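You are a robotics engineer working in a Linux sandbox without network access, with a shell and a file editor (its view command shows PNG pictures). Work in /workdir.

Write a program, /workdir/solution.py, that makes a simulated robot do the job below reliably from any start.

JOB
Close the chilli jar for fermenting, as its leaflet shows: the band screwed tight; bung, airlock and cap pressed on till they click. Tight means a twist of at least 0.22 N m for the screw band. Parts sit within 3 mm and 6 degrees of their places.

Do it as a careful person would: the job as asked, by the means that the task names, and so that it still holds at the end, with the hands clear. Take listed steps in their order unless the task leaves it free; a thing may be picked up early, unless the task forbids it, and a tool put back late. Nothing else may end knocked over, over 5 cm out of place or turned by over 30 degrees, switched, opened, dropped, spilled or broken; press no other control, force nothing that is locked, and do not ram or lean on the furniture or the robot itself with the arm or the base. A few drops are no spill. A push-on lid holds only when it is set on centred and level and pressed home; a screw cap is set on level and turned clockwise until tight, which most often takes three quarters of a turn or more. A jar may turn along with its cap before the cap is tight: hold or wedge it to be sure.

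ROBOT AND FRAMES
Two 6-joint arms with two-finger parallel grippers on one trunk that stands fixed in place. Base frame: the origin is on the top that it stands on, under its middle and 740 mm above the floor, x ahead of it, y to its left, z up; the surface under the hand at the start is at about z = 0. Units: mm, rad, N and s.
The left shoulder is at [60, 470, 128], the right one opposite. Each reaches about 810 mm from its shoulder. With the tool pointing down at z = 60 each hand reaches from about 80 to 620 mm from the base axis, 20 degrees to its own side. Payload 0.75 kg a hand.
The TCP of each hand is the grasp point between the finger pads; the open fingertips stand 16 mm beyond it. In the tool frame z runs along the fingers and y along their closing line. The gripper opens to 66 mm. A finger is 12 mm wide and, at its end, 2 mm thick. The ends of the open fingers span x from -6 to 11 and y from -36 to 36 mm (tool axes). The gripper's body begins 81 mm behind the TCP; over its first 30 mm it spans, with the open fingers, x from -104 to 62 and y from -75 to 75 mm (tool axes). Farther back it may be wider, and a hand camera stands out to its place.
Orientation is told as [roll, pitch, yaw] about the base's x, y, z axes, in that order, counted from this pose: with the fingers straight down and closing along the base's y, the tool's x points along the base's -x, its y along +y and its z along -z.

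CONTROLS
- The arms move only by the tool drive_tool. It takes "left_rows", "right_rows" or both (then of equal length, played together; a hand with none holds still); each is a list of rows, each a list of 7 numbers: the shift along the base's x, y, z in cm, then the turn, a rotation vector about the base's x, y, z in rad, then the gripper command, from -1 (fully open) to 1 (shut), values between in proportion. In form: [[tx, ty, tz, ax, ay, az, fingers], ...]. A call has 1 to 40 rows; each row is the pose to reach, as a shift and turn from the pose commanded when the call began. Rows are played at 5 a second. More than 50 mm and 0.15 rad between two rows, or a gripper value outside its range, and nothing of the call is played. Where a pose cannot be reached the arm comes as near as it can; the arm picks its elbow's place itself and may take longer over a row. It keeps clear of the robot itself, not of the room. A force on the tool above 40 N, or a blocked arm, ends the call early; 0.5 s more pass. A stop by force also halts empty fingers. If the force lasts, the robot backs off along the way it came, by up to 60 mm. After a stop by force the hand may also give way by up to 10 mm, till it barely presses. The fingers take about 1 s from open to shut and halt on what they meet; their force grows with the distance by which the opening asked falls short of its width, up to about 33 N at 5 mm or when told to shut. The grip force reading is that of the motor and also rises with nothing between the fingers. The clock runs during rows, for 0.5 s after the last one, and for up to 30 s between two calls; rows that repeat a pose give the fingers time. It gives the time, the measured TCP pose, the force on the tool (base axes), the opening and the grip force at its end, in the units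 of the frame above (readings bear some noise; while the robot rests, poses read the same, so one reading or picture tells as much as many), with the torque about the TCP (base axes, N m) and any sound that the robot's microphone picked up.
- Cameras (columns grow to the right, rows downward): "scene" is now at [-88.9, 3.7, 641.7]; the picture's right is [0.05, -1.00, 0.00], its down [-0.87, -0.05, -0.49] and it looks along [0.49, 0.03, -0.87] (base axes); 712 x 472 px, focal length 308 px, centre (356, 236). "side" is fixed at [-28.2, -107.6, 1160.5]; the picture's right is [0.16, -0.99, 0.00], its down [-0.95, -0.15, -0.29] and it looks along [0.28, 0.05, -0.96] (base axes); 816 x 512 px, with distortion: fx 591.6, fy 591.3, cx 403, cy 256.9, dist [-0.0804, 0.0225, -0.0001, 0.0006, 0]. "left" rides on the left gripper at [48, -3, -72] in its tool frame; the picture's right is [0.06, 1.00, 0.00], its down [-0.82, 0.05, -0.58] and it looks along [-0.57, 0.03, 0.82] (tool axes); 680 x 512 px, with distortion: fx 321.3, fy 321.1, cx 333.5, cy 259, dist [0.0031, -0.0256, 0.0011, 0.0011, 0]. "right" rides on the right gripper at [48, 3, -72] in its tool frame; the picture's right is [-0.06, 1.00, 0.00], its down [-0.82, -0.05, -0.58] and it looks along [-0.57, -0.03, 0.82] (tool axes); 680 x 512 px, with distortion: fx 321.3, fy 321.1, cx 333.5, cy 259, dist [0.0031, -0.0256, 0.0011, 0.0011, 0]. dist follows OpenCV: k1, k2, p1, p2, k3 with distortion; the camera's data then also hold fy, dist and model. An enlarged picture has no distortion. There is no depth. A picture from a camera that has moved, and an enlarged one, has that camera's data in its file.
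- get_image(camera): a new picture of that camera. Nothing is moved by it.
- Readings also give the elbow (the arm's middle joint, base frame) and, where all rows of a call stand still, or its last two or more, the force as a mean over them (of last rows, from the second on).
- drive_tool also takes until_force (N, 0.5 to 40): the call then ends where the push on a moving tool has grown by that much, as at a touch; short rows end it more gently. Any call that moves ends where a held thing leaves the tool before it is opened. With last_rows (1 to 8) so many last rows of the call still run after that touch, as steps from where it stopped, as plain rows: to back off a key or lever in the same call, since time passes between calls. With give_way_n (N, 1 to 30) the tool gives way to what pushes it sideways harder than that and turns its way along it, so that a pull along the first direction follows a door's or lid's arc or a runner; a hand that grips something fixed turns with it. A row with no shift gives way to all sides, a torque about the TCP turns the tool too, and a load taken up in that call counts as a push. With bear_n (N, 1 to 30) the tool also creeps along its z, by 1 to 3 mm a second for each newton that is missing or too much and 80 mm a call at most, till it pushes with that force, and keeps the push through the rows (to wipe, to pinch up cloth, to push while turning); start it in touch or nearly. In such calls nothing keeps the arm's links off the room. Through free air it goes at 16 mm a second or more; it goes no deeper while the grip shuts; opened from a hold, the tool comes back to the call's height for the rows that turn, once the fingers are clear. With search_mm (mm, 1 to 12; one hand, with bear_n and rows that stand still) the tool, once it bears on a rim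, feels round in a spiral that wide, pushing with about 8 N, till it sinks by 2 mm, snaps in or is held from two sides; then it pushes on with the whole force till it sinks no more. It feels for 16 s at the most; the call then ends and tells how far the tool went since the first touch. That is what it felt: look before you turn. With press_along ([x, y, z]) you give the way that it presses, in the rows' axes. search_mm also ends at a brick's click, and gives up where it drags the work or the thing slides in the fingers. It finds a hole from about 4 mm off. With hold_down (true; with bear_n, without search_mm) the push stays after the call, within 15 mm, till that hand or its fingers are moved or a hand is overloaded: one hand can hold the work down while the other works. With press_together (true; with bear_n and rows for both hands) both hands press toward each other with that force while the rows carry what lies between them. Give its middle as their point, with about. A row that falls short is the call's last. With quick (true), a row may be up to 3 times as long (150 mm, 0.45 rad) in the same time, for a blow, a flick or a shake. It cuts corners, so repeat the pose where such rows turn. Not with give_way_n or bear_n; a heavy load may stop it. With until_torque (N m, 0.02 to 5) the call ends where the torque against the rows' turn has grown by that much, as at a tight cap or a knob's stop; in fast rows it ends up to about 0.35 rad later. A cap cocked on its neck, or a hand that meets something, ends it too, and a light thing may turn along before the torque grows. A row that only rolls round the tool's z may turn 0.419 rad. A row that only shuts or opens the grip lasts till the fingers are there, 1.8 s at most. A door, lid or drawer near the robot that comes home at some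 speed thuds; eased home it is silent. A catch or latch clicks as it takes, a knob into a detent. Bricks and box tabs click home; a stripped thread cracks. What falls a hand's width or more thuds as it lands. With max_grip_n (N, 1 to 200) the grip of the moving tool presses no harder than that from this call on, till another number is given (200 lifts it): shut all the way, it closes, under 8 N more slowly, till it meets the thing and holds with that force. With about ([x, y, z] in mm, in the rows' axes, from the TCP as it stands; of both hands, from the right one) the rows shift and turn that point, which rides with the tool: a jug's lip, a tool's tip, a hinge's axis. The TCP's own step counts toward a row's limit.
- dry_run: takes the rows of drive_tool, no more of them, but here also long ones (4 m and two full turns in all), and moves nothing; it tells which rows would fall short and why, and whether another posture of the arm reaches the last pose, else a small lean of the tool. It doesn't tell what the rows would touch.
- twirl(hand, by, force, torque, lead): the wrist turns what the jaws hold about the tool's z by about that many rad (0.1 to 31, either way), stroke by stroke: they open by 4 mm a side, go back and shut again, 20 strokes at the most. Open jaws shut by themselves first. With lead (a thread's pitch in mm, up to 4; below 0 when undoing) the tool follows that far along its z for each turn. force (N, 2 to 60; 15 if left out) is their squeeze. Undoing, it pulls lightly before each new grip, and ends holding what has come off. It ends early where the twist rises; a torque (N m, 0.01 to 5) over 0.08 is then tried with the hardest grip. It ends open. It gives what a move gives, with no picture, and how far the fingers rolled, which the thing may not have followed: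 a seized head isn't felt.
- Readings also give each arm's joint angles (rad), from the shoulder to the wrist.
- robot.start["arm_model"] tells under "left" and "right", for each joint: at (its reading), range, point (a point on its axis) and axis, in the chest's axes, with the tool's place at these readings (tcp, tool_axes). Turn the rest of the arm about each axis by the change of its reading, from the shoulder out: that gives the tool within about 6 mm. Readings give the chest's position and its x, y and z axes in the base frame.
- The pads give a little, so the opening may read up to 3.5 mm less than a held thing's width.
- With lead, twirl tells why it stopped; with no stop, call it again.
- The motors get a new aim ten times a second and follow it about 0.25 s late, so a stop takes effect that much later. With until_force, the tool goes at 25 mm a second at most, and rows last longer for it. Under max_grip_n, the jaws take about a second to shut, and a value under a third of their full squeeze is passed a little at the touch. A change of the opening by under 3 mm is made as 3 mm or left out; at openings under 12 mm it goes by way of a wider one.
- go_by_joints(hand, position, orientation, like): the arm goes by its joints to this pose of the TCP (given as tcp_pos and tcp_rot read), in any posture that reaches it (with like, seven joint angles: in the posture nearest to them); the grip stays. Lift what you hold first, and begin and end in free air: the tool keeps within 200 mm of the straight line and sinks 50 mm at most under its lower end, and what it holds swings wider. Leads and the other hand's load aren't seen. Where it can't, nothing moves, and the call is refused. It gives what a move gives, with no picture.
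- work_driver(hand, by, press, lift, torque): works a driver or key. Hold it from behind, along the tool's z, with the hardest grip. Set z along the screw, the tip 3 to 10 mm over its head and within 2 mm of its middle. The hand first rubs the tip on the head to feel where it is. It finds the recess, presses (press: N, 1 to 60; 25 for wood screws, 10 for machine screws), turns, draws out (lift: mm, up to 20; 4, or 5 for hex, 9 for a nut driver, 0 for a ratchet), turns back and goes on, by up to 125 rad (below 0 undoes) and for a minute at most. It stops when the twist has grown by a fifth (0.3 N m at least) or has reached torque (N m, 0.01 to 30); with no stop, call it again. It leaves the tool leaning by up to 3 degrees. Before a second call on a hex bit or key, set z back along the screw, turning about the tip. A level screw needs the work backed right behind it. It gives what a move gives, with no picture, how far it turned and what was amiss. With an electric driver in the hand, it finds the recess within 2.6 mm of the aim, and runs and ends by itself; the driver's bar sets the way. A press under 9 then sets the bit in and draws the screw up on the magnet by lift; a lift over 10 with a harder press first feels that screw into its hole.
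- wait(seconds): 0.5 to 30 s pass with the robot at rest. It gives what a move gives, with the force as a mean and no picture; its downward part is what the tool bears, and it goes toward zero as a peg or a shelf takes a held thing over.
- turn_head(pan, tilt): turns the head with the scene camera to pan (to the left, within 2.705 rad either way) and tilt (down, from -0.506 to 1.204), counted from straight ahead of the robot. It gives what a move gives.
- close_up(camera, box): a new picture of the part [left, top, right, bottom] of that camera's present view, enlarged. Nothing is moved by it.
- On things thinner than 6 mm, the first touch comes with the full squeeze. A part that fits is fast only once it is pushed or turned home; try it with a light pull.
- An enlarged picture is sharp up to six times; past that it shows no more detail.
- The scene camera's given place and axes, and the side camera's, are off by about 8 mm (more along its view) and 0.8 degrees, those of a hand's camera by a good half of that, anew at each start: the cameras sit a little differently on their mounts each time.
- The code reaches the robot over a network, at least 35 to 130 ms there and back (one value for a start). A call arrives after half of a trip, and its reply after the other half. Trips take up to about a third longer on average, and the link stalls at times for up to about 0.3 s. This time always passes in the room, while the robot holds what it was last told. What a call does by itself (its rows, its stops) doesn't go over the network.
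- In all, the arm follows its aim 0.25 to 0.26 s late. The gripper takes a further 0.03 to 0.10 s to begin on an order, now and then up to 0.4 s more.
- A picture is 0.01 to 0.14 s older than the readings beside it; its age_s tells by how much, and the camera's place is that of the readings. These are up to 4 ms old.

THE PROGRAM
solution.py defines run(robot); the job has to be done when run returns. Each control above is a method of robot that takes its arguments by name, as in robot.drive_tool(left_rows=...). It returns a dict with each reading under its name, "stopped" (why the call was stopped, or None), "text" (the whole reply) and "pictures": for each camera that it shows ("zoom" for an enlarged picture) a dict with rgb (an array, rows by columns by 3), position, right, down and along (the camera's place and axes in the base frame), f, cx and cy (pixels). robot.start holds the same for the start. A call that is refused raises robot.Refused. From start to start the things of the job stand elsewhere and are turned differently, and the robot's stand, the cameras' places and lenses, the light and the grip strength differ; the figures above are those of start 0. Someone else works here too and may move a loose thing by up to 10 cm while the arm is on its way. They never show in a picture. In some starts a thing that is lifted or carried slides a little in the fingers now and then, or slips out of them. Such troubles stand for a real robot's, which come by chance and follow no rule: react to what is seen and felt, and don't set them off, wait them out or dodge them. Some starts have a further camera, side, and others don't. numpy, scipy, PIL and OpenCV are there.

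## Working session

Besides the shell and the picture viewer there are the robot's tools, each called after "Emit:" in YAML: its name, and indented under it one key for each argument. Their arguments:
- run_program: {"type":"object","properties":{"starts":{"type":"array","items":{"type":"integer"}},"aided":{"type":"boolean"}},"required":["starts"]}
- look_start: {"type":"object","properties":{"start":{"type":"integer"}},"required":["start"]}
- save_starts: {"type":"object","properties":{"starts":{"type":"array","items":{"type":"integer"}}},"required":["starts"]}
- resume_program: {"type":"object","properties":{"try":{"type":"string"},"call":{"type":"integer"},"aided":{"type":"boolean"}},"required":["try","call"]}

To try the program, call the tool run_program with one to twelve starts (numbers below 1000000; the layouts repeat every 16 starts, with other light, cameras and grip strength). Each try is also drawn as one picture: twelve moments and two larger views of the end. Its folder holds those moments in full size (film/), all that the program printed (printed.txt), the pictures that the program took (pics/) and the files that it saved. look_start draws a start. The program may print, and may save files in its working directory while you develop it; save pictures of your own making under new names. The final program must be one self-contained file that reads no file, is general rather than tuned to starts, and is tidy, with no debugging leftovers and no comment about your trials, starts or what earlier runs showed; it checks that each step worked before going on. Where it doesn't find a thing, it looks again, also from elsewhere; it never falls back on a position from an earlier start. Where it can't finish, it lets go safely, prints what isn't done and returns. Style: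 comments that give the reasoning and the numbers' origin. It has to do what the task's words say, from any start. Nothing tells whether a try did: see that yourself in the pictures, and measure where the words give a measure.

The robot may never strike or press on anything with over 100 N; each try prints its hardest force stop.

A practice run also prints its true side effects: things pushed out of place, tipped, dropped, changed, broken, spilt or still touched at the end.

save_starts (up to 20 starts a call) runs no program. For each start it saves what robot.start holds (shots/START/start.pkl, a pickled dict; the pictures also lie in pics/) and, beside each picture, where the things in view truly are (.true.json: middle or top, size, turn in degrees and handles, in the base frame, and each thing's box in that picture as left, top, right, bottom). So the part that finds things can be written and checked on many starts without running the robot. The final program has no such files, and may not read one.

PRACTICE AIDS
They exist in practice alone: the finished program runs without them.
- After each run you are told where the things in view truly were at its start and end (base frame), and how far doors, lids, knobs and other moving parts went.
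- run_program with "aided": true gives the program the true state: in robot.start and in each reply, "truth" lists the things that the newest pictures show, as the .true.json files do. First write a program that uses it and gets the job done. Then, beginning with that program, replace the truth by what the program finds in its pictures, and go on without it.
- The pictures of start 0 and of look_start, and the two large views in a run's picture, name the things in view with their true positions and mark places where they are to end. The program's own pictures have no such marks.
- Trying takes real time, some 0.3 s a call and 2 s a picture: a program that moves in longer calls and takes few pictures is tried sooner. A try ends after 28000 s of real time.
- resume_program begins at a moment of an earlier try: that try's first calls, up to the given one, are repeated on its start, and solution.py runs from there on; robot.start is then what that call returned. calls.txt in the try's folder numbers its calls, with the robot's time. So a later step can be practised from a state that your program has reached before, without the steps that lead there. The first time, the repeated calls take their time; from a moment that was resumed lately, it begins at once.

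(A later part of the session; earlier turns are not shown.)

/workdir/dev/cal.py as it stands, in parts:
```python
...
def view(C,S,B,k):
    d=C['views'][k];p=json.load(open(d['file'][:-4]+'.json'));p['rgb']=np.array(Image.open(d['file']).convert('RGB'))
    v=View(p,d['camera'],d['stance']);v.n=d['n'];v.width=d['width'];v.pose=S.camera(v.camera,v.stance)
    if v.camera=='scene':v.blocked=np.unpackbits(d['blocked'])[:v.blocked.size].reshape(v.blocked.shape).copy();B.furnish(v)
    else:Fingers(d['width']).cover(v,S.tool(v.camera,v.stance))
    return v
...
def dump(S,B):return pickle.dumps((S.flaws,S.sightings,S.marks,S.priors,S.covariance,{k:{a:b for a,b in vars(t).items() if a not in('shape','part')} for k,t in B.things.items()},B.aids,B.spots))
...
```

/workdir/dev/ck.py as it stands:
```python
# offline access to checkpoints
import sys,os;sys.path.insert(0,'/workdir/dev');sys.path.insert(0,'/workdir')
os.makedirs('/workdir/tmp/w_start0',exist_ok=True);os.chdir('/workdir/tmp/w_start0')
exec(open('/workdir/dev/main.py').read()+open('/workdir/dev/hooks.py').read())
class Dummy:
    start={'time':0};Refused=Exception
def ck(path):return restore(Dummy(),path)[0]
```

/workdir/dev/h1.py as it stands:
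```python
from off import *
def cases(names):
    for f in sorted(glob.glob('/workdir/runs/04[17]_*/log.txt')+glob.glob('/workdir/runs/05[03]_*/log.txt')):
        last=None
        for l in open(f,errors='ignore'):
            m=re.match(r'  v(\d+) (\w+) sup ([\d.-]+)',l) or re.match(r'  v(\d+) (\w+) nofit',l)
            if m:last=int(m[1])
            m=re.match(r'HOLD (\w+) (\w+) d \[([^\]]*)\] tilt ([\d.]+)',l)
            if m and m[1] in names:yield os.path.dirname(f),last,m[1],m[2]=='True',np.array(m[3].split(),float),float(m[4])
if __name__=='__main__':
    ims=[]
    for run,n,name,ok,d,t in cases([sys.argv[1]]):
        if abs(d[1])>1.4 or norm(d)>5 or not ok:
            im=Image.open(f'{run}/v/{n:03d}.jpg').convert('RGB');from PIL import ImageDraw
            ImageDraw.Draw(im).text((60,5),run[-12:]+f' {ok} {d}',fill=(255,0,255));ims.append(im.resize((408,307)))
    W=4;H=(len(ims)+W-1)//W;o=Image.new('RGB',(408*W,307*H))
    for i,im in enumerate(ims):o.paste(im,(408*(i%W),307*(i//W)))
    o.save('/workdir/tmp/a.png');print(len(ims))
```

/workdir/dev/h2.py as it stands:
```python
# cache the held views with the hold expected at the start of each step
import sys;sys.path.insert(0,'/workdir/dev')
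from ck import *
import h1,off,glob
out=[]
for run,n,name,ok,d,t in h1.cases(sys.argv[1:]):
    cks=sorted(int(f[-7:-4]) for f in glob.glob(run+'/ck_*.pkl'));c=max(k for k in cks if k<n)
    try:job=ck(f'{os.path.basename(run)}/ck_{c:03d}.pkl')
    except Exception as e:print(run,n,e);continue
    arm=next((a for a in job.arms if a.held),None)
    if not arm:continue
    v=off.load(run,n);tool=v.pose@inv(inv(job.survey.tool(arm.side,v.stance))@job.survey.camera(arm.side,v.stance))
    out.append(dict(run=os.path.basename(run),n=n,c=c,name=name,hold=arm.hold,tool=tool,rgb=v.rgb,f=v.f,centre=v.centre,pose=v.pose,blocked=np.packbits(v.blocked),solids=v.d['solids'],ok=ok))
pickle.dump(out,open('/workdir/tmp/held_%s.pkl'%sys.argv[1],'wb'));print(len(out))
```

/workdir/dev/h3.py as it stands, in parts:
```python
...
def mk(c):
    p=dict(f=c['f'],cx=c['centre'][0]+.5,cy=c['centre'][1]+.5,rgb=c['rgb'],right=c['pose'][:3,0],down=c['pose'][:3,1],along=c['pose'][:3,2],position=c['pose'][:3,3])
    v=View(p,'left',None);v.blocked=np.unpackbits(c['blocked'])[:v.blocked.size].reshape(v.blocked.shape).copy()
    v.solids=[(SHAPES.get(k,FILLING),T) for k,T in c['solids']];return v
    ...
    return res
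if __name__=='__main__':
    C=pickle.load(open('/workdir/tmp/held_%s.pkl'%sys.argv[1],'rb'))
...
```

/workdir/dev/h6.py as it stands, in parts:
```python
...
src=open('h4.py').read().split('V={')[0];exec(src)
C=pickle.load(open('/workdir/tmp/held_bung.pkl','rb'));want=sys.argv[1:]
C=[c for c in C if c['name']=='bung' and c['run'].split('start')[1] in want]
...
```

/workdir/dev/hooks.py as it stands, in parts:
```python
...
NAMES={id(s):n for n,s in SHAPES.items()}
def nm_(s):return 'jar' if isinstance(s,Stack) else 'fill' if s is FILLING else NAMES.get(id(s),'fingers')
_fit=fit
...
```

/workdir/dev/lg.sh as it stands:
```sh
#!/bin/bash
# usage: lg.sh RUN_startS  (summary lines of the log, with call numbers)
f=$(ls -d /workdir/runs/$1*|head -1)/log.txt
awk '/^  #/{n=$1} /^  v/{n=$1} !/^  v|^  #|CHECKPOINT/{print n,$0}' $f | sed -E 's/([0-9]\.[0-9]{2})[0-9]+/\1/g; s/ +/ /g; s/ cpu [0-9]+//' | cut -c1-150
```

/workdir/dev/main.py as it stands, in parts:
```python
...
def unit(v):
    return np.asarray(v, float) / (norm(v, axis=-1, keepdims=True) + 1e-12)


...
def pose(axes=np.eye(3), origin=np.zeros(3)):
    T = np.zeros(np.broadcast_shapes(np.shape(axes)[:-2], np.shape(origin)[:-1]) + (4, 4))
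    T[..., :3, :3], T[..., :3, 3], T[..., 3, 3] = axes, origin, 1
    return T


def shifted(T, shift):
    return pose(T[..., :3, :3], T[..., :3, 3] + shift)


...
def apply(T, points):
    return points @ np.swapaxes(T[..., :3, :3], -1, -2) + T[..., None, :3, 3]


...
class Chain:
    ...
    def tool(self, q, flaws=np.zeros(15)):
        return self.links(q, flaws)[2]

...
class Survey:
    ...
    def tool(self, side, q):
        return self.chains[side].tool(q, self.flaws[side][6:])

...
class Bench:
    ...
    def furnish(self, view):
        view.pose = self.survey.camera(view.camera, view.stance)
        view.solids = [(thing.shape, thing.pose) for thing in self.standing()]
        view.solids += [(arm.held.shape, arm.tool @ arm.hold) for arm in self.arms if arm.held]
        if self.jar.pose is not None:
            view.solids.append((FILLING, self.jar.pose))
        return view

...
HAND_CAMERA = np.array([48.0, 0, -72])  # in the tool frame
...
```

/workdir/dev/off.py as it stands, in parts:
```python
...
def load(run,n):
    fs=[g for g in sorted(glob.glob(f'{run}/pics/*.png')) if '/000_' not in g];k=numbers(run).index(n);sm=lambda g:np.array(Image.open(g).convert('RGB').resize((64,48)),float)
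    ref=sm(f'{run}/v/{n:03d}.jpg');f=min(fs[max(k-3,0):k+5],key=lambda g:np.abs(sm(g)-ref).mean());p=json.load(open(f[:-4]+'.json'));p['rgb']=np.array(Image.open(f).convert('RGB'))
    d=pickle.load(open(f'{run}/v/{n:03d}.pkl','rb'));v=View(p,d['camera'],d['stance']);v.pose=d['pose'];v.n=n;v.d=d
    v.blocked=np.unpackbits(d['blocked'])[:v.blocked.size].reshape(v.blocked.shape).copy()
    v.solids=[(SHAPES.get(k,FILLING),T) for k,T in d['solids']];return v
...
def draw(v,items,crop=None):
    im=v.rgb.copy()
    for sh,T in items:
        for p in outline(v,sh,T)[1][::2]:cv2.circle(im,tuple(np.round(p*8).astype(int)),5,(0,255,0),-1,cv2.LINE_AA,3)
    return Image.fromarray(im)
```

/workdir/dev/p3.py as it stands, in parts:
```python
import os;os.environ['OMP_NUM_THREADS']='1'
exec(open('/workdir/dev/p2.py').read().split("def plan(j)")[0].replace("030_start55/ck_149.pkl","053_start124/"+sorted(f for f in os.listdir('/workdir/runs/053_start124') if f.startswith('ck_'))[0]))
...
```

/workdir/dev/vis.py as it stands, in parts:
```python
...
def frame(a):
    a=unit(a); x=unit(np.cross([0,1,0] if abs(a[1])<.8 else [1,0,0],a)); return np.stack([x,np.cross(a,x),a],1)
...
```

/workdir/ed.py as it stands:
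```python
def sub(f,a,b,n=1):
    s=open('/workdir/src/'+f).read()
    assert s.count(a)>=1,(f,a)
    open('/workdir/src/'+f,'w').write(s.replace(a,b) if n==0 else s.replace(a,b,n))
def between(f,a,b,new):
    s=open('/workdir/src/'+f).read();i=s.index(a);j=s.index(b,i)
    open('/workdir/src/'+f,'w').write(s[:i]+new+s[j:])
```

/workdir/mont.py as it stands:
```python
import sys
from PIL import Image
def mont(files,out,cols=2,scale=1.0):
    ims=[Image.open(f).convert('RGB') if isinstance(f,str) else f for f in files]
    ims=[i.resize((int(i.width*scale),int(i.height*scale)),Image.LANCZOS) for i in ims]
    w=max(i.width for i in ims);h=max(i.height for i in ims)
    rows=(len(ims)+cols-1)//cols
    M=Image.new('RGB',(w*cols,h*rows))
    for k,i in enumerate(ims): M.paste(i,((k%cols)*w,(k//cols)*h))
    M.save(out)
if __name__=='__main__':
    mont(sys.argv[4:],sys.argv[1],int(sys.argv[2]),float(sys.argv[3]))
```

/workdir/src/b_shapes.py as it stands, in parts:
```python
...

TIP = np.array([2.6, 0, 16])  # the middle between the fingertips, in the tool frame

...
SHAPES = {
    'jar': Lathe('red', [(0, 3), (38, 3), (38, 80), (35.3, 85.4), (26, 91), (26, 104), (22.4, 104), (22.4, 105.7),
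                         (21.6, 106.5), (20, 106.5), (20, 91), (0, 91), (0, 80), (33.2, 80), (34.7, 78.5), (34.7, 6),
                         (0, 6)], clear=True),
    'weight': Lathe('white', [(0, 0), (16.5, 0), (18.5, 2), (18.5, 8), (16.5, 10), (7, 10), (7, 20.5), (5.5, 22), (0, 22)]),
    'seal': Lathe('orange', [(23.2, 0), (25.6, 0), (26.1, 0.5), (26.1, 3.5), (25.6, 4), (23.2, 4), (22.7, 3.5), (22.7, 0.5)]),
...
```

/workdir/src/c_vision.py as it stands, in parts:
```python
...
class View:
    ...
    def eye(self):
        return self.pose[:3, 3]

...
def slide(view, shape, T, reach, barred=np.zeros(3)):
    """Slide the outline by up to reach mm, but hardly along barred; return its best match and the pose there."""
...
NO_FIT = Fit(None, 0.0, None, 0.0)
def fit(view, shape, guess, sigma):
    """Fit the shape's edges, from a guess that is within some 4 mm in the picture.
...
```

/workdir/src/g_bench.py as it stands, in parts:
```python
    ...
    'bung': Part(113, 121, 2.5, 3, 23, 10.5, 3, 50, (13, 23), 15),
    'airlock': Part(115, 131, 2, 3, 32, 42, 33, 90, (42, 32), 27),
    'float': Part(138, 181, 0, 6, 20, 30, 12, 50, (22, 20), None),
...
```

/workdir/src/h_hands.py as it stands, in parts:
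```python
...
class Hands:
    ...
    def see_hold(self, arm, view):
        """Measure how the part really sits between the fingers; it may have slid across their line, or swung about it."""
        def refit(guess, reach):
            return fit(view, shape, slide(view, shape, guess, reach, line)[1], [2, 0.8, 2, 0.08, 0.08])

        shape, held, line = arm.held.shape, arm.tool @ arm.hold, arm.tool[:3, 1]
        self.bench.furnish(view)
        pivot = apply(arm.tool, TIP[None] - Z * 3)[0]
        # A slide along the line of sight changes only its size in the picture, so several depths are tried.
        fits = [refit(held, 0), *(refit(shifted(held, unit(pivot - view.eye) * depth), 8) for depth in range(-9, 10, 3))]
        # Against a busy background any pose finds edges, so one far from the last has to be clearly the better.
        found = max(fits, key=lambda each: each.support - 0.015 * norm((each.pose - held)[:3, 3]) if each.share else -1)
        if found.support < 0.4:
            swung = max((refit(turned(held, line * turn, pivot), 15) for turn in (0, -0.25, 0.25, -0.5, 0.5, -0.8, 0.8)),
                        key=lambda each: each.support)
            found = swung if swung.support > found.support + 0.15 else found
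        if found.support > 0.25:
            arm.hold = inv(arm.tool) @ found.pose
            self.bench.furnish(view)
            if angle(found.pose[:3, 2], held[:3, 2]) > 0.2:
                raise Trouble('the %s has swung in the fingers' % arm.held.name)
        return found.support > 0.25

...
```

```bash
cd /workdir/dev && cat > i4.py <<'EOF'
from off import *
R=pickle.load(open('/workdir/tmp/i2_%s.pkl'%sys.argv[1],'rb'))
up=lambda h:apply(inv(h),HAND_CAMERA[None])[0,2]-66
for g in (-99,6,10,14):
    E={};k=.015
    for r in R:
        ref=r['ref']
        if r['lean']>85:
            c=[o for o in r['res'][0] if up(o['hold'])>12]
            if up(ref)<12:
                if r['lean']<95 and g==6:print('  bad ref',r['run'],r['n'],round(up(ref)))
                continue
        for j,cs in enumerate(r['res']):
            cs=[o for o in cs if abs(up(o['hold']))>g]
            if not cs:e=-1
            else:b=max(cs,key=lambda o:o['sup']-k*o['d']);e=norm((b['hold']-ref)[:3,3])
            E.setdefault(round(r['lean'],-1),[[],[]])[j>0].append(e)
    print(g,{int(l):'%d/%d %d(+%d)/%d'%(sum(np.array(a)>1.5),len(a),sum(np.array(b)>1.5),sum(np.array(b)<0),len(b)) for l,(a,b) in sorted(E.items())})
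print([(r['run'][-3:],round(r['lean']),round(up(r['ref'])),round(max(o['sup'] for o in r['res'][0] if norm(o['hold']-r['ref'])<1e-6),2)) for r in R if 75<r['lean']<95])
EOF
python3 i4.py airlock
```

```text
-99 {40: '0/2 1(+0)/6', 50: '0/8 0(+0)/24', 60: '0/26 1(+0)/78', 70: '0/18 0(+0)/54', 80: '0/2 0(+0)/6', 90: '2/17 7(+0)/51', 100: '0/1 0(+0)/3'}
6 {40: '0/2 1(+0)/6', 50: '0/8 0(+0)/24', 60: '0/26 1(+0)/78', 70: '0/18 0(+0)/54', 80: '0/2 0(+0)/6', 90: '2/17 7(+0)/51', 100: '0/1 0(+0)/3'}
10 {40: '0/2 1(+0)/6', 50: '0/8 0(+0)/24', 60: '0/26 1(+0)/78', 70: '0/18 0(+0)/54', 80: '0/2 0(+0)/6', 90: '1/17 4(+0)/51', 100: '0/1 0(+0)/3'}
14 {40: '0/2 1(+0)/6', 50: '0/8 0(+0)/24', 60: '0/26 1(+0)/78', 70: '0/18 0(+0)/54', 80: '0/2 0(+0)/6', 90: '0/17 3(+1)/51', 100: '0/1 3(+0)/3'}
[('t76', 90, 22, np.float64(0.61)), ('t76', 90, 22, np.float64(0.56)), ('t85', 90, 23, np.float64(0.36)), ('t85', 90, 23, np.float64(0.39)), ('t89', 80, 38, np.float64(0.47)), ('t89', 80, 38, np.float64(0.51)), ('101', 90, 20, np.float64(0.46)), ('101', 90, 20, np.float64(0.46)), ('100', 90, 22, np.float64(0.52)), ('100', 90, 22, np.float64(0.52)), ('105', 90, 22, np.float64(0.61)), ('105', 90, 22, np.float64(0.58)), ('116', 90, 21, np.float64(0.53)), ('116', 90, 21, np.float64(0.55)), ('117', 90, 22, np.float64(0.39)), ('117', 90, 22, np.float64(0.41)), ('117', 90, 22, np.float64(0.63)), ('117', 90, 25, np.float64(0.47)), ('117', 93, 12, np.float64(0.33))]
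```

```bash
cd /workdir && cat > tmp/e.py <<'EOF'
from ed import *
sub('g_bench.py',"32, 42, 33, 90, (42, 32), 27)","32, 42, 33, 80, (42, 32), 27)")
sub('h_hands.py','''            return fit(view, shape, slide(view, shape, guess, reach, line)[1], [2, 0.8, 2, 0.08, 0.08])
''','''            found = fit(view, shape, slide(view, shape, guess, reach, line)[1], [2, 0.8, 2, 0.08, 0.08])
            # Seen edge-on, the top rim would fit any straight edge behind it.
            edge_on = found.share and abs((view.eye - found.pose[:3, 3]) @ found.pose[:3, 2] - shape.height) < 14
            return NO_FIT if edge_on else found
''')
EOF
PYTHONPATH=. python3 tmp/e.py && python3 build.py; for s in 116 117 123 120; do echo "== $s"; dev/lg.sh 053_start$s | awk '/STEP seal/{f=1} /STEP insert/{f=0} f' | grep -v "STEP\|AIM" | cut -c1-110; done
```

```text
== 116
v105 PICK seal left cost 6.0 lean 0 at [180. 263. 16.] [0. 0. 1.] q [ 0.94 -0.15 2.45 -0.01 0.88 0.12]
#118 LOWER [-0.3 0.2 0.1]
#120 SETON seal q [ 1.32 0.4 1.38 -0.01 1.39 -0.02]
v123 HOLD seal True d [ 0.5 0.9 -0.7] tilt 0.3 w 3.1
v126 HOLD seal True d [-0.1 0. 0.1] tilt 0.2 w 3.1
#135 LOWER [-1.4 -0.7 2.4]
#136 NESTLE 1.5 [-0.6 -1.3 2.3]
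#138 LOWER [ 0.5 -1.2 2.4]
#139 NESTLE 2.5 [ 0.6 -0.7 2.3]
#141 LOWER [ 0.9 -1.3 2.3]
v147 CHECK seal [-3.43 -1.95 1.6 ] 5.60 0 0.91
v147 TROUBLE the seal is not in its seat
#148 PICK seal left cost 1.7 lean 0 at [148. 15. 105.] [-0.08 -0.05 1. ] q [ 1.43 0.35 1.46 -0.1 1.41 1.95]
#165 LOWER [-0.4 -0.6 0.2]
#166 TROUBLE the fingers have not closed on the seal
#168 PICK seal right cost 1.7 lean 0 at [148. 15. 105.] [-0.08 -0.05 1. ] q [-1.45 0.52 1.18 0.04 1.36 -0.89]
#187 LOWER [ 0.1 0.2 -1. ]
#189 SETON seal q [-1.44 0.5 1.21 -0.03 1.41 0.18]
v192 HOLD seal True d [ 0.2 0.3 -1.1] tilt 4.0 w 3.5
v195 HOLD seal True d [ 0.3 0.1 -0.5] tilt 0.3 w 3.5
#202 LOWER [-0.1 -0.3 2.4]
#203 NESTLE 1.5 [-0.1 1.3 2.7]
#205 LOWER [-0.1 2.4 2.5]
#206 NESTLE 2.5 [-1. 0.1 2.6]
#208 LOWER [-1.2 0.8 2.8]
v214 CHECK seal [ 0.4 -1.93 7.96] 2.16 0 0.88
v214 TROUBLE the seal is not in its seat
#215 PICK seal left cost 1.1 lean 0 at [146. 19. 105.] [-0.02 0.03 1. ] q [ 1.34 0.32 1.5 -0.02 1.32 0.53]
#230 LOWER [-0.3 -0.6 0.3]
#232 SETON seal q [ 1.34 0.35 1.46 -0.01 1.37 0.52]
v234 HOLD seal True d [ 0.5 1. -0.6] tilt 1.0 w 3.1
v237 HOLD seal True d [-0. 0. -0.] tilt 0.1 w 3.1
v237 TROUBLE the jar is not where it was
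#238 FIND jar [151.51 17.12 -0. ]
v241 FOUND jar [150. 26. 0.] [0. 0. 1.] 0.0
v241 SETON seal q [ 1.32 0.4 1.38 0.01 1.39 -0.54]
v244 HOLD seal True d [ 0. -0. -0.1] tilt 0.4 w 3.1
v248 HOLD seal True d [-0. -0. 0.] tilt 0.2 w 3.1
#255 TROUBLE the seal has left the fingers
#257 FIND seal [148.05 24.77 0. ]
v270 CHECK seal [-3.03 -1.33 1.28] 4.52 None 0.89
v270 FOUND seal [146. 25. 105.] [-0.07 -0.03 1. ] None
v270 PICK seal left cost 1.8 lean 0 at [146. 25. 105.] [-0.07 -0.03 1. ] q [ 1.4 0.3 1.53 -0.09 1.37 1.39]
#288 LOWER [-0.6 -0.4 -0.7]
#290 SETON seal q [ 1.34 0.29 1.55 -0.01 1.34 1.05]
v292 HOLD seal True d [ 0.7 1. -2.5] tilt 0.7 w 3.1
v294 HOLD seal True d [-0. -0.1 0.1] tilt 0.1 w 3.1
#302 LOWER [ 0.6 -0.2 2.1]
#303 NESTLE 1.5 [ 0.2 -1. 2.2]
#305 LOWER [ 0.2 -1. 2.2]
#306 NESTLE 2.5 [-0.4 -0.3 2.1]
#308 LOWER [-0.4 -0.5 2.1]
v314 CHECK seal [-0.9 -0.64 1.21] 2.25 0 0.90
== 117
v100 PICK seal left cost 6.0 lean 0 at [126. 291. 16.] [0. 0. 1.] q [ 1.08 -0.31 2.61 -0. 0.87 0.05]
#115 LOWER [-0.7 0.2 -1. ]
#117 SETON seal q [ 1.59 0.01 1.93 -0. 1.22 1.08]
v120 HOLD seal True d [-0.3 0.6 -1.5] tilt 1.1 w 3.4
v123 HOLD seal True d [0. 0. 0.1] tilt 0.2 w 3.4
#129 LOWER [ 0.1 -0.1 2.1]
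#130 NESTLE 1.5 [-1.1 0.6 2.1]
#132 LOWER [-1. 0.3 2. ]
#133 NESTLE 2.5 [-0.5 0.7 -0.4]
#133 LOWER [-0.5 0.7 -0.4]
v139 CHECK seal [-1.1 4.17 1.25] 5.20 0 0.74
v139 TROUBLE the seal is not in its seat
#140 PICK seal left cost 2.3 lean 0 at [ 36. 106. 105.] [-0.01 0.09 1. ] q [ 1.57 0. 1.94 -0.01 1.13 0.28]
#153 LOWER [-0.7 -0.2 1.1]
#155 SETON seal q [ 1.61 0.02 1.92 -0. 1.23 1.36]
v158 HOLD seal True d [-0.2 0.6 0.8] tilt 2.3 w 3.4
v160 HOLD seal True d [ 0. -0. 0.3] tilt 0.6 w 3.4
#166 LOWER [-0.4 -1. 0.6]
#167 NESTLE 1.5 [-0.8 -0.2 -0.3]
#167 LOWER [-0.8 -0.2 -0.3]
v176 CHECK seal [-0.01 0.03 0. ] 0.51 0 0.44
== 123
v120 PICK seal left cost 6.0 lean 0 at [239. 330. 16.] [0. 0. 1.] q [ 0.56 -0.17 2.47 -0.03 0.85 0.07]
#134 LOWER [ 0.3 -0.8 -0.6]
#136 SETON seal q [ 0.98 -0.05 2. -0.03 1.21 -0.03]
v139 HOLD seal True d [ 0.8 1. -1.5] tilt 0.2 w 3.2
v142 HOLD seal True d [-0. 0. 0.] tilt 0.0 w 3.2
#151 LOWER [-0.2 -0.4 2.6]
#152 NESTLE 1.5 [-0.6 0.5 2.4]
#154 LOWER [-0.5 0.4 2.4]
#155 NESTLE 2.5 [-0.1 -0.2 2.5]
#157 LOWER [-0.1 -0.2 2.5]
v163 CHECK seal [-2.98 2.06 1.55] 4.82 0 0.62
v163 TROUBLE the seal is not in its seat
#164 PICK seal left cost 0.8 lean 0 at [215. 196. 105.] [-0.07 0.04 1. ] q [ 1.01 -0.15 2.1 -0.07 1.13 0.55]
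#182 LOWER [0.2 0.2 0.5]
#184 SETON seal q [ 1. -0.01 1.95 -0.03 1.22 -0.54]
v187 HOLD seal True d [ 1. 1. -0.7] tilt 1.7 w 3.5
v190 HOLD seal True d [ 0. 0.1 -0.1] tilt 0.2 w 3.5
#199 LOWER [ 0.3 -0. 1.5]
#200 NESTLE 1.5 [0.1 0.3 1.4]
#202 LOWER [ 0.5 -0.9 1.6]
v209 CHECK seal [-0.72 0.22 0.76] 2.02 0 0.43
== 120
v153 PICK seal left cost 6.0 lean 0 at [176. 230. 16.] [0. 0. 1.] q [ 1.02 -0.06 2.34 0. 0.87 -0. ]
#169 LOWER [ 0.1 0. -1.4]
#171 PUTDOWN seal [180. 0. 0.] [0. 0. 1.]
v176 HOLD seal True d [-0. 0.3 -2.1] tilt 0.8 w 3.2
#178 LOWER [0.4 0.5 0.2]
#181 PICK seal right cost 3.0 lean 0 at [180. 0. 0.] [0. 0. 1.] q [-1.39 0.6 1.4 0.05 1.15 -0.05]
#203 LOWER [ 0.6 -0.3 1.9]
#204 TROUBLE the fingers have not closed on the seal
#207 PICK seal right cost 3.1 lean 0 at [180. 1. 0.] [0. 0. 1.] q [-1.38 0.64 1.33 0.05 1.18 -0.56]
#225 LOWER [-1.1 0.2 -0.4]
#227 SETON seal q [-1.48 0.09 1.83 0.05 1.24 -0.4 ]
v230 HOLD seal True d [ 0.3 0.2 -1.3] tilt 0.9 w 3.2
v233 HOLD seal True d [ 0. 0. -0.1] tilt 0.2 w 3.2
#240 LOWER [-0.6 0.4 1.2]
#241 NESTLE 1.5 [-0.7 0.5 0.1]
#241 LOWER [-0.7 0.5 0.1]
v247 CHECK seal [-0.04 0.04 -0.05] 3.45 0 0.87
```

```bash
cd /workdir && for s in 119 120; do echo "== $s"; grep -a -B7 -A1 "does not get" runs/053_start$s/log.txt | cut -c1-175; done; dev/lg.sh 053_start122 | awk '/STEP bung/{f=1} f' | grep -v "STEP\|AIM\|press" | cut -c1-120
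```

```text
== 119
  #314 t480 r n2 [-2.34 -5.18 -3.16]  p [235.1, -90.0, 139.6] F [4.2, 6.9, 0.2] T [0.07, 0.04, 0.11] w 58.1 30.0
  #315 t480 r n2 [3.21 0.56 0.07]  p [235.2, -89.8, 139.1] F [2.7, 3.2, -1.1] T [-0.04, -0.02, 0.11] w 58.1 30.0
  #316 t481 r n2 [  1.07   0.43 -10.61]  p [235.9, -88.4, 135.7] F [0.5, 1.9, 2.2] T [-0.1, -0.05, 0.04] w 58.1 30.2
  #317 t482 r n2 [1.36 1.42 4.2 ]  p [235.7, -89.3, 137.3] F [-3.9, -8.4, -2.0] T [0.11, 0.02, -0.07] w 58.1 29.8
  #318 t483 r n2 [-1.38 -2.66  1.07]  p [236.0, -88.4, 135.3] F [2.4, 7.1, 1.2] T [-0.04, -0.02, -0.07] w 58.1 29.5
  #319 t484 r n2 [-0.78 -1.8   0.56]  p [235.1, -90.9, 132.6] F [3.9, 9.6, 1.1] T [-0.08, 0.03, -0.1] w 58.1 29.9
  #320 t485 r n2 [0.98 5.41 7.3 ]  p [236.3, -88.6, 139.6] F [-0.7, -2.5, -3.6] T [0.11, 0.0, 0.07] w 58.1 30.3
TROUBLE the right arm does not get to its pose
  #321 t487 r n4 [-0.75 -1.43 40.06]  p [236.3, -88.6, 176.2] F [1.0, 1.2, -3.9] T [0.13, 0.05, 0.09] w 58.1 29.7
== 120
  v406 bung sup 0.47 sh 1.00 at [283.9  24.5   0.8] ax [-0.1  0.1 57.3] d [-0.5 -0.3  0.6]
  v406 bung like 0.38
  #407 t675 r n4 [ -0.5    0.19 -39.2 ]  p [286.6, 28.4, 54.7] F [1.3, 1.2, 3.3] T [-0.16, -0.01, 0.11] w 65.9 0.0
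  #408 t676 r n2 [-4.14  0.46  9.68]  p [284.4, 25.8, 53.4] F [0.7, 1.3, -0.6] T [0.05, -0.05, 0.11] w 65.9 0.1
  #409 t677 r n2 [2.89 5.73 6.3 ]  p [286.1, 31.4, 57.8] F [1.0, 1.6, -1.2] T [-0.08, 0.12, 0.09] w 65.9 0.1
  #410 t678 r n2 [ 0.37 -9.32 -7.46]  p [283.6, 27.1, 55.0] F [1.2, 5.0, -0.1] T [0.08, -0.04, -0.09] w 65.9 0.1
  #411 t680 r n2 [2.81 0.98 0.16]  p [285.5, 26.0, 50.2] F [4.9, 13.3, 0.0] T [-0.09, 0.11, -0.12] w 65.9 0.1
TROUBLE the right arm does not get to its pose
  #412 t681 r n4 [ 0.6   1.23 44.65]  p [287.7, 25.9, 89.7] F [-0.1, -0.1, -3.1] T [0.1, -0.08, -0.13] w 65.9 0.1
v337 PICK bung left cost 3.8 lean 10 at [443. 58. -0.] [0. 0. 1.] q [ 0.83 0.72 1.17 0. 1.07 -0.22]
v347 TROUBLE the bung is not where it was
#348 FIND bung [442.35 57.82 0. ]
v355 FOUND bung [451. -6. -0.] [0. 0. 1.] 0.0
v355 PICK bung left cost 4.3 lean 20 at [451. -6. -0.] [0. 0. 1.] q [ 0.82 0.87 0.91 0.22 1.1 -0.81]
#382 LOWER [-0.4 0.5 -1.9]
#384 SETON bung q [ 0.87 0.05 1.85 -0.08 0.88 0.12]
v387 HOLD bung True d [-7.2 1. 6.1] tilt 4.0 w 20.4
v389 HOLD bung True d [-0.2 -0. 0.4] tilt 0.2 w 20.4
#402 LOWER [1.3 0.1 1.8]
v408 TROUBLE the bung is not in its seat
#409 FIND bung [346.83 148.57 0. ]
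v416 FOUND bung [385. 302. 12.] [ 1. -0.05 0. ] 0.0
v416 PICK bung left cost 4.8 lean 90 at [385. 302. 12.] [ 1. -0.05 0. ] q [ 0.48 0.27 1.94 -0.05 0.92 0.45]
#431 LOWER [-1.2 1.8 -3.4]
#433 PUTDOWN bung [101. 70. 11.] [1. 0. 0.]
v438 HOLD bung True d [-1.7 0.8 -2.4] tilt 1.0 w 20.2
#441 LOWER [-0.4 0.4 0. ]
#444 PICK bung left cost 5.4 lean 60 at [101. 70. 11.] [1. 0. 0.] q [ 1.22 0.46 1.74 0.48 1.19 -2.16]
#466 LOWER [ 0.8 0.2 -0.2]
#468 SETON bung q [0.42 0.34 1.79 1.02 1.37 1.06]
v473 HOLD bung True d [-1.1 -0.1 0.3] tilt 1.9 w 20.7
v476 HOLD bung True d [ 0.1 -0.1 -0.2] tilt 0.6 w 20.7
#483 LOWER [ 0.1 -0. -0.4]
v490 CHECK bung [ 0.71 -0.21 1.36] 0.43 0 0.56
#498 LOWER [-0.4 -0.5 1.7]
#507 LEFT -0.42
v512 PICK airlock left cost 15.4 lean 100 at [232. 181. 16.] [0.98 0.19 0. ] q [ 0.98 0.04 2.3 -0.17 0.47 -1.83]
#528 LOWER [-0.3 -0.4 0.5]
#530 SETON airlock q [0.37 0.59 1.84 1.51 1.79 0.77]
v537 HOLD airlock True d [-1.4 0.3 0.8] tilt 0.2 w 30.8
v540 HOLD airlock True d [-0. 0. 0.] tilt 0.1 w 30.8
#548 LOWER [0.4 0.1 0.4]
v556 CHECK airlock [ 0.56 -0.73 1.87] 0.16 0.38 0.44
#565 LOWER [-1.3 -1.1 1.8]
#570 LEFT -0.44
v575 PICK float left cost 1.3 lean 0 at [186. -26. -0.] [0. 0. 1.] q [ 1.34 0.64 1.22 -0.05 1.26 0.05]
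#601 LOWER [ 0.9 0.4 -1.2]
#603 SETON float q [ 0.87 0.25 1.39 -0.05 1.48 -0.69]
v606 HOLD float True d [-2.3 0.6 -2.9] tilt 0.6 w 19.6
v608 HOLD float True d [-0.1 0.1 0.1] tilt 0.1 w 19.6
#620 LOWER [ 0.5 -1.1 0.1]
v626 CHECK float [1.55 0.08 0.43] 0.37 0 0.87
v626 PICK cap left cost 1.8 lean 0 at [246. 25. -0.] [0. 0. 1.] q [ 1.2 0.58 1.44 -0.05 1.11 -0.09]
#643 LOWER [ 0.6 -0.3 0.6]
#645 SETON cap q [ 0.87 0.25 1.36 -0.05 1.51 -0.69]
v648 HOLD cap True d [0. 0.6 0.7] tilt 0.1 w 37.8
v650 HOLD cap True d [-0. -0. 0.1] tilt 0.0 w 37.8
#660 LOWER [ 0.5 -1.1 1.4]
#668 END 1019.4
```

```bash
cd /workdir && cat > dev/i1.py <<'EOF'
from off import *
run='/workdir/runs/053_start122'
ims=[]
for n in (387,389):
    v=load(run,n);fs=[f for k,f in v.d['fits'] if k=='bung'];print([(round(f[1],2),f[0][:3,3].round(1)) for f in fs])
    ims.append(Image.fromarray(v.rgb))
    for k in (0,int(np.argmax([f[1] for f in fs]))):ims.append(draw(v,[(SHAPES['bung'],fs[k][0])]))
mont(ims,'/workdir/tmp/a.png',3,0.7)
EOF
cd dev && python3 i1.py; grep -a "^  #39[0-9]\|^  #40[0-5]" ../runs/053_start122/log.txt | cut -c1-170
```

```text
[(np.float64(0.45), array([359.9, 134.7, 168.7])), (np.float64(0.27), array([355. , 138.4, 176.1])), (np.float64(0.42), array([359.2, 137. , 170.5])), (np.float64(0.45), array([359.7, 136. , 169.6])), (np.float64(0.45), array([360. , 135.3, 169. ])), (np.float64(0.49), array([362.2, 132.9, 166.7])), (np.float64(0.55), array([364.6, 131. , 164.8])), (np.float64(0.58), array([365.6, 130.1, 164. ]))]
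[(np.float64(0.53), array([349.1, 147.5, 140.2])), (np.float64(0.41), array([344.5, 151.4, 144.9])), (np.float64(0.45), array([346. , 149.8, 143.1])), (np.float64(0.52), array([348.4, 148.1, 140.9])), (np.float64(0.53), array([349.1, 147.5, 140.2])), (np.float64(0.52), array([349.8, 146.9, 139.5])), (np.float64(0.5), array([350.5, 146.3, 138.9])), (np.float64(0.42), array([352.7, 144.5, 136.8]))]
  #390 t596 l n2 [ -1.9   -0.32 -19.75]  p [338.7, 153.2, 157.7] F [4.0, -2.5, 2.6] T [0.1, 0.1, -0.11] w 21.6 7.1
  #391 t598 l n2 [ 5.32 -1.54  7.52]  p [339.7, 151.2, 163.0] F [-4.5, 3.9, -1.6] T [-0.06, -0.08, 0.09] w 22.4 4.5
  #392 t598 l n2 [-4.11  0.64 -7.69]  p [340.5, 151.9, 160.3] F [2.3, -0.8, 3.2] T [0.07, 0.07, -0.07] w 22.4 3.7
  #393 t599 l n2 [-1.19 -0.54 -4.09]  p [339.5, 150.6, 156.7] F [0.6, 0.0, 1.5] T [0.0, -0.04, -0.06] w 22.4 3.8
  #394 t600 l n2 [2.38 2.92 0.62]  p [338.5, 151.4, 155.5] F [-1.8, 0.4, 0.7] T [-0.06, -0.08, -0.04] w 22.4 3.5
  #395 t601 l n2 [2.17 0.23 8.32]  p [339.8, 152.9, 155.5] F [0.7, -1.9, -1.3] T [0.05, 0.07, -0.08] w 22.4 4.1
  #396 t602 l n2 [-0.54 -1.63  0.88]  p [340.5, 151.0, 156.6] F [3.4, -5.1, 0.1] T [0.12, 0.0, -0.07] w 22.4 4.7
  #397 t603 l n2 [ 0.2  -0.36 -0.56]  p [339.1, 151.3, 156.3] F [-2.0, -0.1, -3.2] T [-0.08, -0.08, 0.05] w 22.4 3.6
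  #398 t605 l n6 [ -0.97   2.44 -12.95]  p [339.6, 152.2, 153.5] F [1.3, -1.9, 3.4] T [0.04, 0.07, -0.05] w 22.4 4.6
  #399 t607 l n6 [-1.02 -0.91 -2.84]  p [339.7, 153.3, 149.3] F [1.5, -1.7, 2.8] T [0.07, 0.08, -0.1] w 22.4 3.6
  #400 t608 l n6 [-0.81 -0.73 -4.22]  p [340.7, 152.3, 147.0] F [1.6, -1.1, 5.2] T [0.13, 0.14, -0.1] w 22.4 4.2
  #401 t610 l n6 [-0.07 -0.06  0.  ]  p [340.8, 151.8, 146.9] F [1.0, 1.0, 5.2] T [0.13, 0.07, 0.0] w 22.4 4.5
  #402 t612 l n6 [-0.94 -0.63 -0.08]  p [340.9, 151.7, 147.1] F [3.8, -2.2, 6.7] T [0.09, 0.06, -0.02] w 22.4 4.2
  #403 t614 l n5 [3.88 0.35 7.98]  p [339.7, 152.5, 147.3] F [-1.5, 0.4, -0.8] T [0.06, 0.05, 0.05] w 22.4 4.3
  #404 t615 l n2 [0. 0. 0.]  p [340.2, 152.1, 147.5] F [1.8, -1.5, 0.7] T [0.11, 0.08, 0.09] w 30.5 0.1
  #405 t616 l n4 [-8.99  6.1  45.24]  p [331.6, 160.9, 186.4] F [1.3, 1.1, -4.0] T [-0.07, -0.09, -0.12] w 30.5 0.1
```

View /workdir/tmp/a.png

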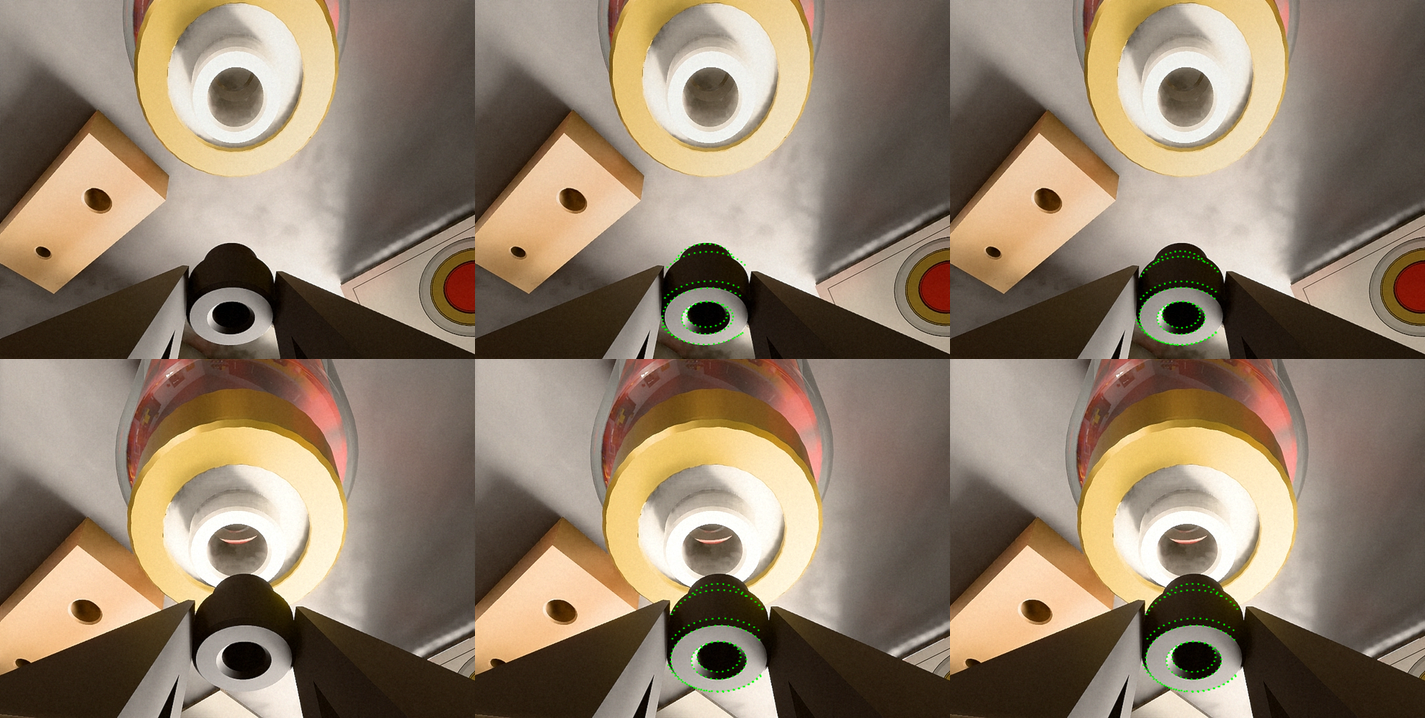

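```bash
cd /workdir && for d in runs/0{41,47,50,53}_*; do awk -v r=$(basename $d | cut -c10-) '/^STEP/{n=$2;k=0} n=="bung" && /^PICK/{l=$7} n=="bung" && /^HOLD/&&k++==0{sub(/HOLD bung True d/,"");printf "%s L%s%s",r,l,$0} n=="bung"&&/^NESTLE/{printf " N"} n=="bung"&&/TROUBLE/{printf " !!"} END{print ""}' $d/log.txt | sed -E 's/ +/ /g; s/tilt/t/g'; done | paste -sd'|' | fold -w 4000
```

```text
76 L0 [-3.9 -0.1 0.9] t 1.9 w 20.2 !!76 L0HOLD bung False d [0. 0. 0.] t 0.0 w 23.7 !!76 L0HOLD bung False d [0. 0. 0.] t 0.0 w 23.7 !!76 L0HOLD bung False d [0. 0. 0.] t 0.0 w 23.7 !!76 L0HOLD bung False d [0. 0. 0.] t 0.0 w 23.776 L0 [1.8 0.1 3.8] t 0.6 w 20.2|77 L0 [-1.2 -0.7 1.3] t 2.3 w 20.4|78 L0 [-1.6 -0.5 1. ] t 1.8 w 20.0|79 L40 [-1.6 0. -1. ] t 0.6 w 20.9|80 L20 [-1.5 0.7 1.4] t 1.5 w 20.8| !!81 L140HOLD bung False d [0. 0. 0.] t 0.0 w 20.581 L60 [1.4 0.4 0.4] t 0.5 w 20.1|83 L0 [-2.9 -0.1 1.5] t 0.7 w 20.5|85 L20 [-3.5 -0.1 1. ] t 0.6 w 20.2 !! !!85 L30 [0. 0. 0.] t 0.2 w 23.0|87 L20 [-5. 0.5 3.5] t 2.9 w 20.5|88 L10 [-0.4 0.6 1.6] t 4.1 w 20.5|89 L40 [-3. 0.4 1. ] t 0.7 w 20.6 N N|90 L10 [-5.2 -0.2 7.4] t 1.2 w 20.3||101 L20 [-2.9 0.4 2.8] t 1.2 w 20.1|103 L20 [-1.7 -0.5 -2.1] t 1.3 w 20.9|104 L0 [0.6 0.1 1.7] t 0.3 w 20.5|92 L0 [0.5 0.1 1.4] t 1.5 w 20.2|93 L0 [-2.4 0. 0.4] t 1.2 w 20.5|94 L0 [0.4 0.6 2.4] t 0.1 w 20.3|95 L40HOLD bung False d [0. 0. 0.] t 0.0 w 20.4 !!95 L40HOLD bung False d [0. 0. 0.] t 0.0 w 20.4 !!95 L40 [ 1.3 1.4 -0.3] t 1.4 w 20.4|96 L20 [ 5.5 0.1 -2.8] t 0.2 w 20.5|97 L140 [-2.4 -0.3 4.5] t 3.4 w 20.397 L60 [0.5 0.4 2.5] t 2.7 w 20.2 N|98 L10 [-3.2 -0.4 0.7] t 2.0 w 20.3|99 L0 [-0.3 -0.8 1.1] t 1.6 w 20.5|100 L20 [-1.9 -0.3 -0.6] t 1.7 w 20.4|105 L40 [-1. 0.2 0.1] t 0.1 w 20.4 N|106 L10 [-2.2 -0.4 1.8] t 0.5 w 20.9| !!107 L10 [ 0.1 -0.3 -1. ] t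 0.7 w 20.4|108 L0 [-3. 0.1 0.9] t 1.8 w 20.8|109 L0 [ 0.1 -0.5 0.4] t 0.9 w 20.4||| !! !! !! !! !! !! !! !! !! !! !! !!| !!113 L140HOLD bung False d [0. 0. 0.] t 0.0 w 20.5113 L60 [ 0.3 -0.3 -0.2] t 1.6 w 20.2|114 L10 [-2.2 -0.7 -0.8] t 2.4 w 20.3|115 L0 [-0.9 0.3 0.6] t 1.1 w 20.6|116 L20 [-0.3 0.5 -1.5] t 0.4 w 20.6|117 L20 [-3.2 0.5 -0.2] t 0.0 w 20.1|118 L0 [-2.8 -0.6 1. ] t 0.9 w 20.5|119 L20 [1.3 1.4 1.1] t 0.3 w 20.7| !!120 L0 [ 1.4 -0.5 0.4] t 0.6 w 20.5| !!121 L40 [-1.2 0. -0.3] t 0.8 w 20.6| !!122 L20 [-7.2 1. 6.1] t 4.0 w 20.4 !!122 L90 [-1.7 0.8 -2.4] t 1.0 w 20.2122 L60 [-1.1 -0.1 0.3] t 1.9 w 20.7| !!123 L20 [ 2.5 0.7 -0.4] t 0.7 w 20.5|124 L0 [-1.9 -0.1 2.6] t 1.8 w 20.7|125 L0 [-1.2 -0.1 1.1] t 2.6 w 20.5|126 L0 [-0.9 0.2 0.3] t 1.1 w 20.4|127 L0 [-1.8 0.5 -0.7] t 1.4 w 19.4127 L0 [-2.2 0.7 -0.2] t 1.1 w 20.3
```

```bash
cd /workdir/dev && sed -i "s/ok=ok))/ok=ok,w=arm.width))/" h2.py && python3 h2.py bung && cat > i9.py <<'EOF'
import os;os.environ['OMP_NUM_THREADS']='1'
from h3 import *
from multiprocessing import Pool
import copy
cv2.setNumThreads(1)
C=pickle.load(open('/workdir/tmp/held_bung.pkl','rb'))
def squashed(shape,line,a,b,z0):
    s=copy.copy(shape);across=np.cross(Z,line);M=np.eye(3)+(a-1)*np.outer(line,line)+(b-1)*np.outer(across,across)
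    def edges(eye):
        p,t=shape.edges(eye);k=p[:,2:]>=z0
        return np.where(k,p@M,p),np.where(k,unit(t@M),t)
    s.edges=edges;return s
P=[(1,1,0),(.96,1,0),(.93,1,0),(.9,1,0),(.96,1.03,0),(.93,1.03,0),(.93,1.06,0),(.9,1.05,0),(.93,1.03,7.9)]
def work(k):
    c=C[k];view=mk(c);tool=c['tool'];line=tool[:3,1];held=tool@c['hold'];pivot = apply(tool, TIP[None] - Z * 3)[0];out=[]
    for p in P:
        shape=squashed(SHAPES['bung'],c['hold'][1,:3],*p)
        def refit(guess, reach):
            return fit(view, shape, slide(view, shape, guess, reach, line)[1], [2, 0.8, 2, 0.08, 0.08])
        fits = [refit(held, 0), *(refit(shifted(held, unit(pivot - view.eye) * depth), 8) for depth in range(-9, 10, 3))]
        f=max(fits, key=lambda each: each.support - 0.015 * norm((each.pose - held)[:3, 3]) if each.share else -1)
        out.append(np.r_[f.support,(inv(tool)@f.pose-c['hold'])[:3,3]] if f.share else np.zeros(4))
    return out
if __name__=='__main__':
    K=[k for k,c in enumerate(C) if (k==0 or C[k-1]['run']!=c['run']) and c['w']<21.2]
    with Pool(2) as p:R=np.array(p.map(work,K))
    for i,p in enumerate(P):
        r=R[:,i];r=r[r[:,0]>.25];print(p,len(r),len(K),'sup %.3f'%r[:,0].mean(),'mean',r[:,1:].mean(0),'sd',r[:,1:].std(0),'big',(norm(r[:,1:],axis=1)>4.5).sum())
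    pickle.dump((K,R),open('/workdir/tmp/i9.pkl','wb'))
EOF
time python3 i9.py
```

```text
105
(1, 1, 0) 40 44 sup 0.368 mean [-1.18  0.04  0.4 ] sd [2.   0.45 1.58] big 3
(0.96, 1, 0) 44 44 sup 0.439 mean [-1.05  0.07  0.44] sd [1.72 0.45 1.51] big 3
(0.93, 1, 0) 44 44 sup 0.533 mean [-0.76  0.07 -0.16] sd [1.61 0.48 1.3 ] big 2
(0.9, 1, 0) 44 44 sup 0.523 mean [-0.29  0.07 -1.04] sd [1.59 0.44 1.21] big 1
(0.96, 1.03, 0) 44 44 sup 0.512 mean [-1.82  0.09  2.  ] sd [1.64 0.51 1.45] big 7
(0.93, 1.03, 0) 44 44 sup 0.533 mean [-1.31  0.11  1.09] sd [1.6  0.48 1.42] big 3
(0.93, 1.06, 0) 44 44 sup 0.461 mean [-1.39  0.15  1.92] sd [1.56 0.47 1.6 ] big 3
(0.9, 1.05, 0) 43 44 sup 0.413 mean [-0.54  0.14  0.42] sd [1.56 0.45 1.58] big 2
(0.93, 1.03, 7.9) 44 44 sup 0.523 mean [-1.36  0.1   1.14] sd [1.6  0.48 1.4 ] big 3
real	0m46.927s
user	1m25.612s
sys	0m0.439s
```

```bash
cd /workdir && cat > tmp/e.py <<'EOF'
from ed import *
sub('b_shapes.py','''TIP = np.array([2.6, 0, 16])''','''class Squashed:
    """A rubber part in the fingers: narrower by this ratio along their line, which is given in its own frame."""

    def __init__(self, shape, line, ratio):
        self.round, self.middle, self.height, self.members = shape, shape.middle, shape.height, shape.members
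        self.strain = np.eye(3) + (ratio - 1) * np.outer(line, line)

    def edges(self, eye):
        points, tangents = self.round.edges(eye)
        return points @ self.strain, unit(tangents @ self.strain)


TIP = np.array([2.6, 0, 16])''')
sub('h_hands.py','''        self.bench.furnish(view)
        pivot = apply''','''        if arm.held.name == 'bung':  # the pads give by some 0.7 mm, the rest is the rubber's
            shape = Squashed(shape, arm.hold[1, :3], min((arm.width + 0.7) / arm.span, 1))
        self.bench.furnish(view)
        pivot = apply''')
EOF
PYTHONPATH=. python3 tmp/e.py && sed -i "s/^def nm_(s):return /def nm_(s):return 'bung' if isinstance(s,Squashed) else 'holder' if isinstance(s,Holder) else /" dev/hooks.py && python3 build.py && sed -n '/def see_hold/,/def aligned/p' src/h_hands.py; for d in runs/0{41,47,50,53}_*; do grep -a -h "^TROUBLE" $d/log.txt | sort -u; done | cut -c1-60 | sort | uniq -c | sort -rn | head -40
```

```text
    def see_hold(self, arm, view):
        """Measure how the part really sits between the fingers; it may have slid across their line, or swung about it."""
        def refit(guess, reach):
            found = fit(view, shape, slide(view, shape, guess, reach, line)[1], [2, 0.8, 2, 0.08, 0.08])
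            # Seen edge-on, the top rim would fit any straight edge behind it.
            edge_on = found.share and abs((view.eye - found.pose[:3, 3]) @ found.pose[:3, 2] - shape.height) < 14
            return NO_FIT if edge_on else found

        shape, held, line = arm.held.shape, arm.tool @ arm.hold, arm.tool[:3, 1]
        if arm.held.name == 'bung':  # the pads give by some 0.7 mm, the rest is the rubber's
            shape = Squashed(shape, arm.hold[1, :3], min((arm.width + 0.7) / arm.span, 1))
        self.bench.furnish(view)
        pivot = apply(arm.tool, TIP[None] - Z * 3)[0]
        # A slide along the line of sight changes only its size in the picture, so several depths are tried.
        fits = [refit(held, 0), *(refit(shifted(held, unit(pivot - view.eye) * depth), 8) for depth in range(-9, 10, 3))]
        # Against a busy background any pose finds edges, so one far from the last has to be clearly the better.
        found = max(fits, key=lambda each: each.support - 0.015 * norm((each.pose - held)[:3, 3]) if each.share else -1)
        if found.support < 0.4:
            swung = max((refit(turned(held, line * turn, pivot), 15) for turn in (0, -0.25, 0.25, -0.5, 0.5, -0.8, 0.8)),
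                        key=lambda each: each.support)
            found = swung if swung.support > found.support + 0.15 else found
        if found.support > 0.25:
            arm.hold = inv(arm.tool) @ found.pose
            self.bench.furnish(view)
            if angle(found.pose[:3, 2], held[:3, 2]) > 0.2:
                raise Trouble('the %s has swung in the fingers' % arm.held.name)
        return found.support > 0.25

    def aligned(self, arm, tool, origin, axis=Z):
      6 TROUBLE the seal is not in its seat
      6 TROUBLE the jar is not where it was
      5 TROUBLE the right arm was stopped: stopped in row 2 (right h
      5 TROUBLE the right arm does not get to its pose
      5 TROUBLE the bung is not where it was
      4 TROUBLE the weight is not where it was
      4 TROUBLE the fingers have not closed on the seal
      4 TROUBLE the band has met the rim
      3 TROUBLE the seal has left the fingers
      3 TROUBLE the right arm was stopped: stopped in row 3 (right h
      3 TROUBLE the left arm does not get to its pose
      3 TROUBLE the bung is not in its seat
      3 TROUBLE the band is not where it was
      3 TROUBLE the airlock is not in its seat
      3 TROUBLE the airlock has met the rim
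      2 TROUBLE the weight is not in its seat
      2 TROUBLE the insert is not where it was
      2 TROUBLE the bung lies the other way round
      2 TROUBLE the bung is not seen in the fingers
      2 TROUBLE neither hand can bring the airlock nearer to its sea
      1 TROUBLE the seal is not where it was
      1 TROUBLE the insert is not in its seat
      1 TROUBLE the insert has left the fingers
      1 TROUBLE the float is not where it was
      1 TROUBLE the fingers have not closed on the insert
      1 TROUBLE the fingers have not closed on the bung
      1 TROUBLE the fingers have not closed on the airlock
      1 TROUBLE the bung has swung in the fingers
      1 TROUBLE the airlock is not where it was
      1 TROUBLE neither hand can bring the seal nearer to its seat
      1 TROUBLE neither hand can bring the bung nearer to its seat
```

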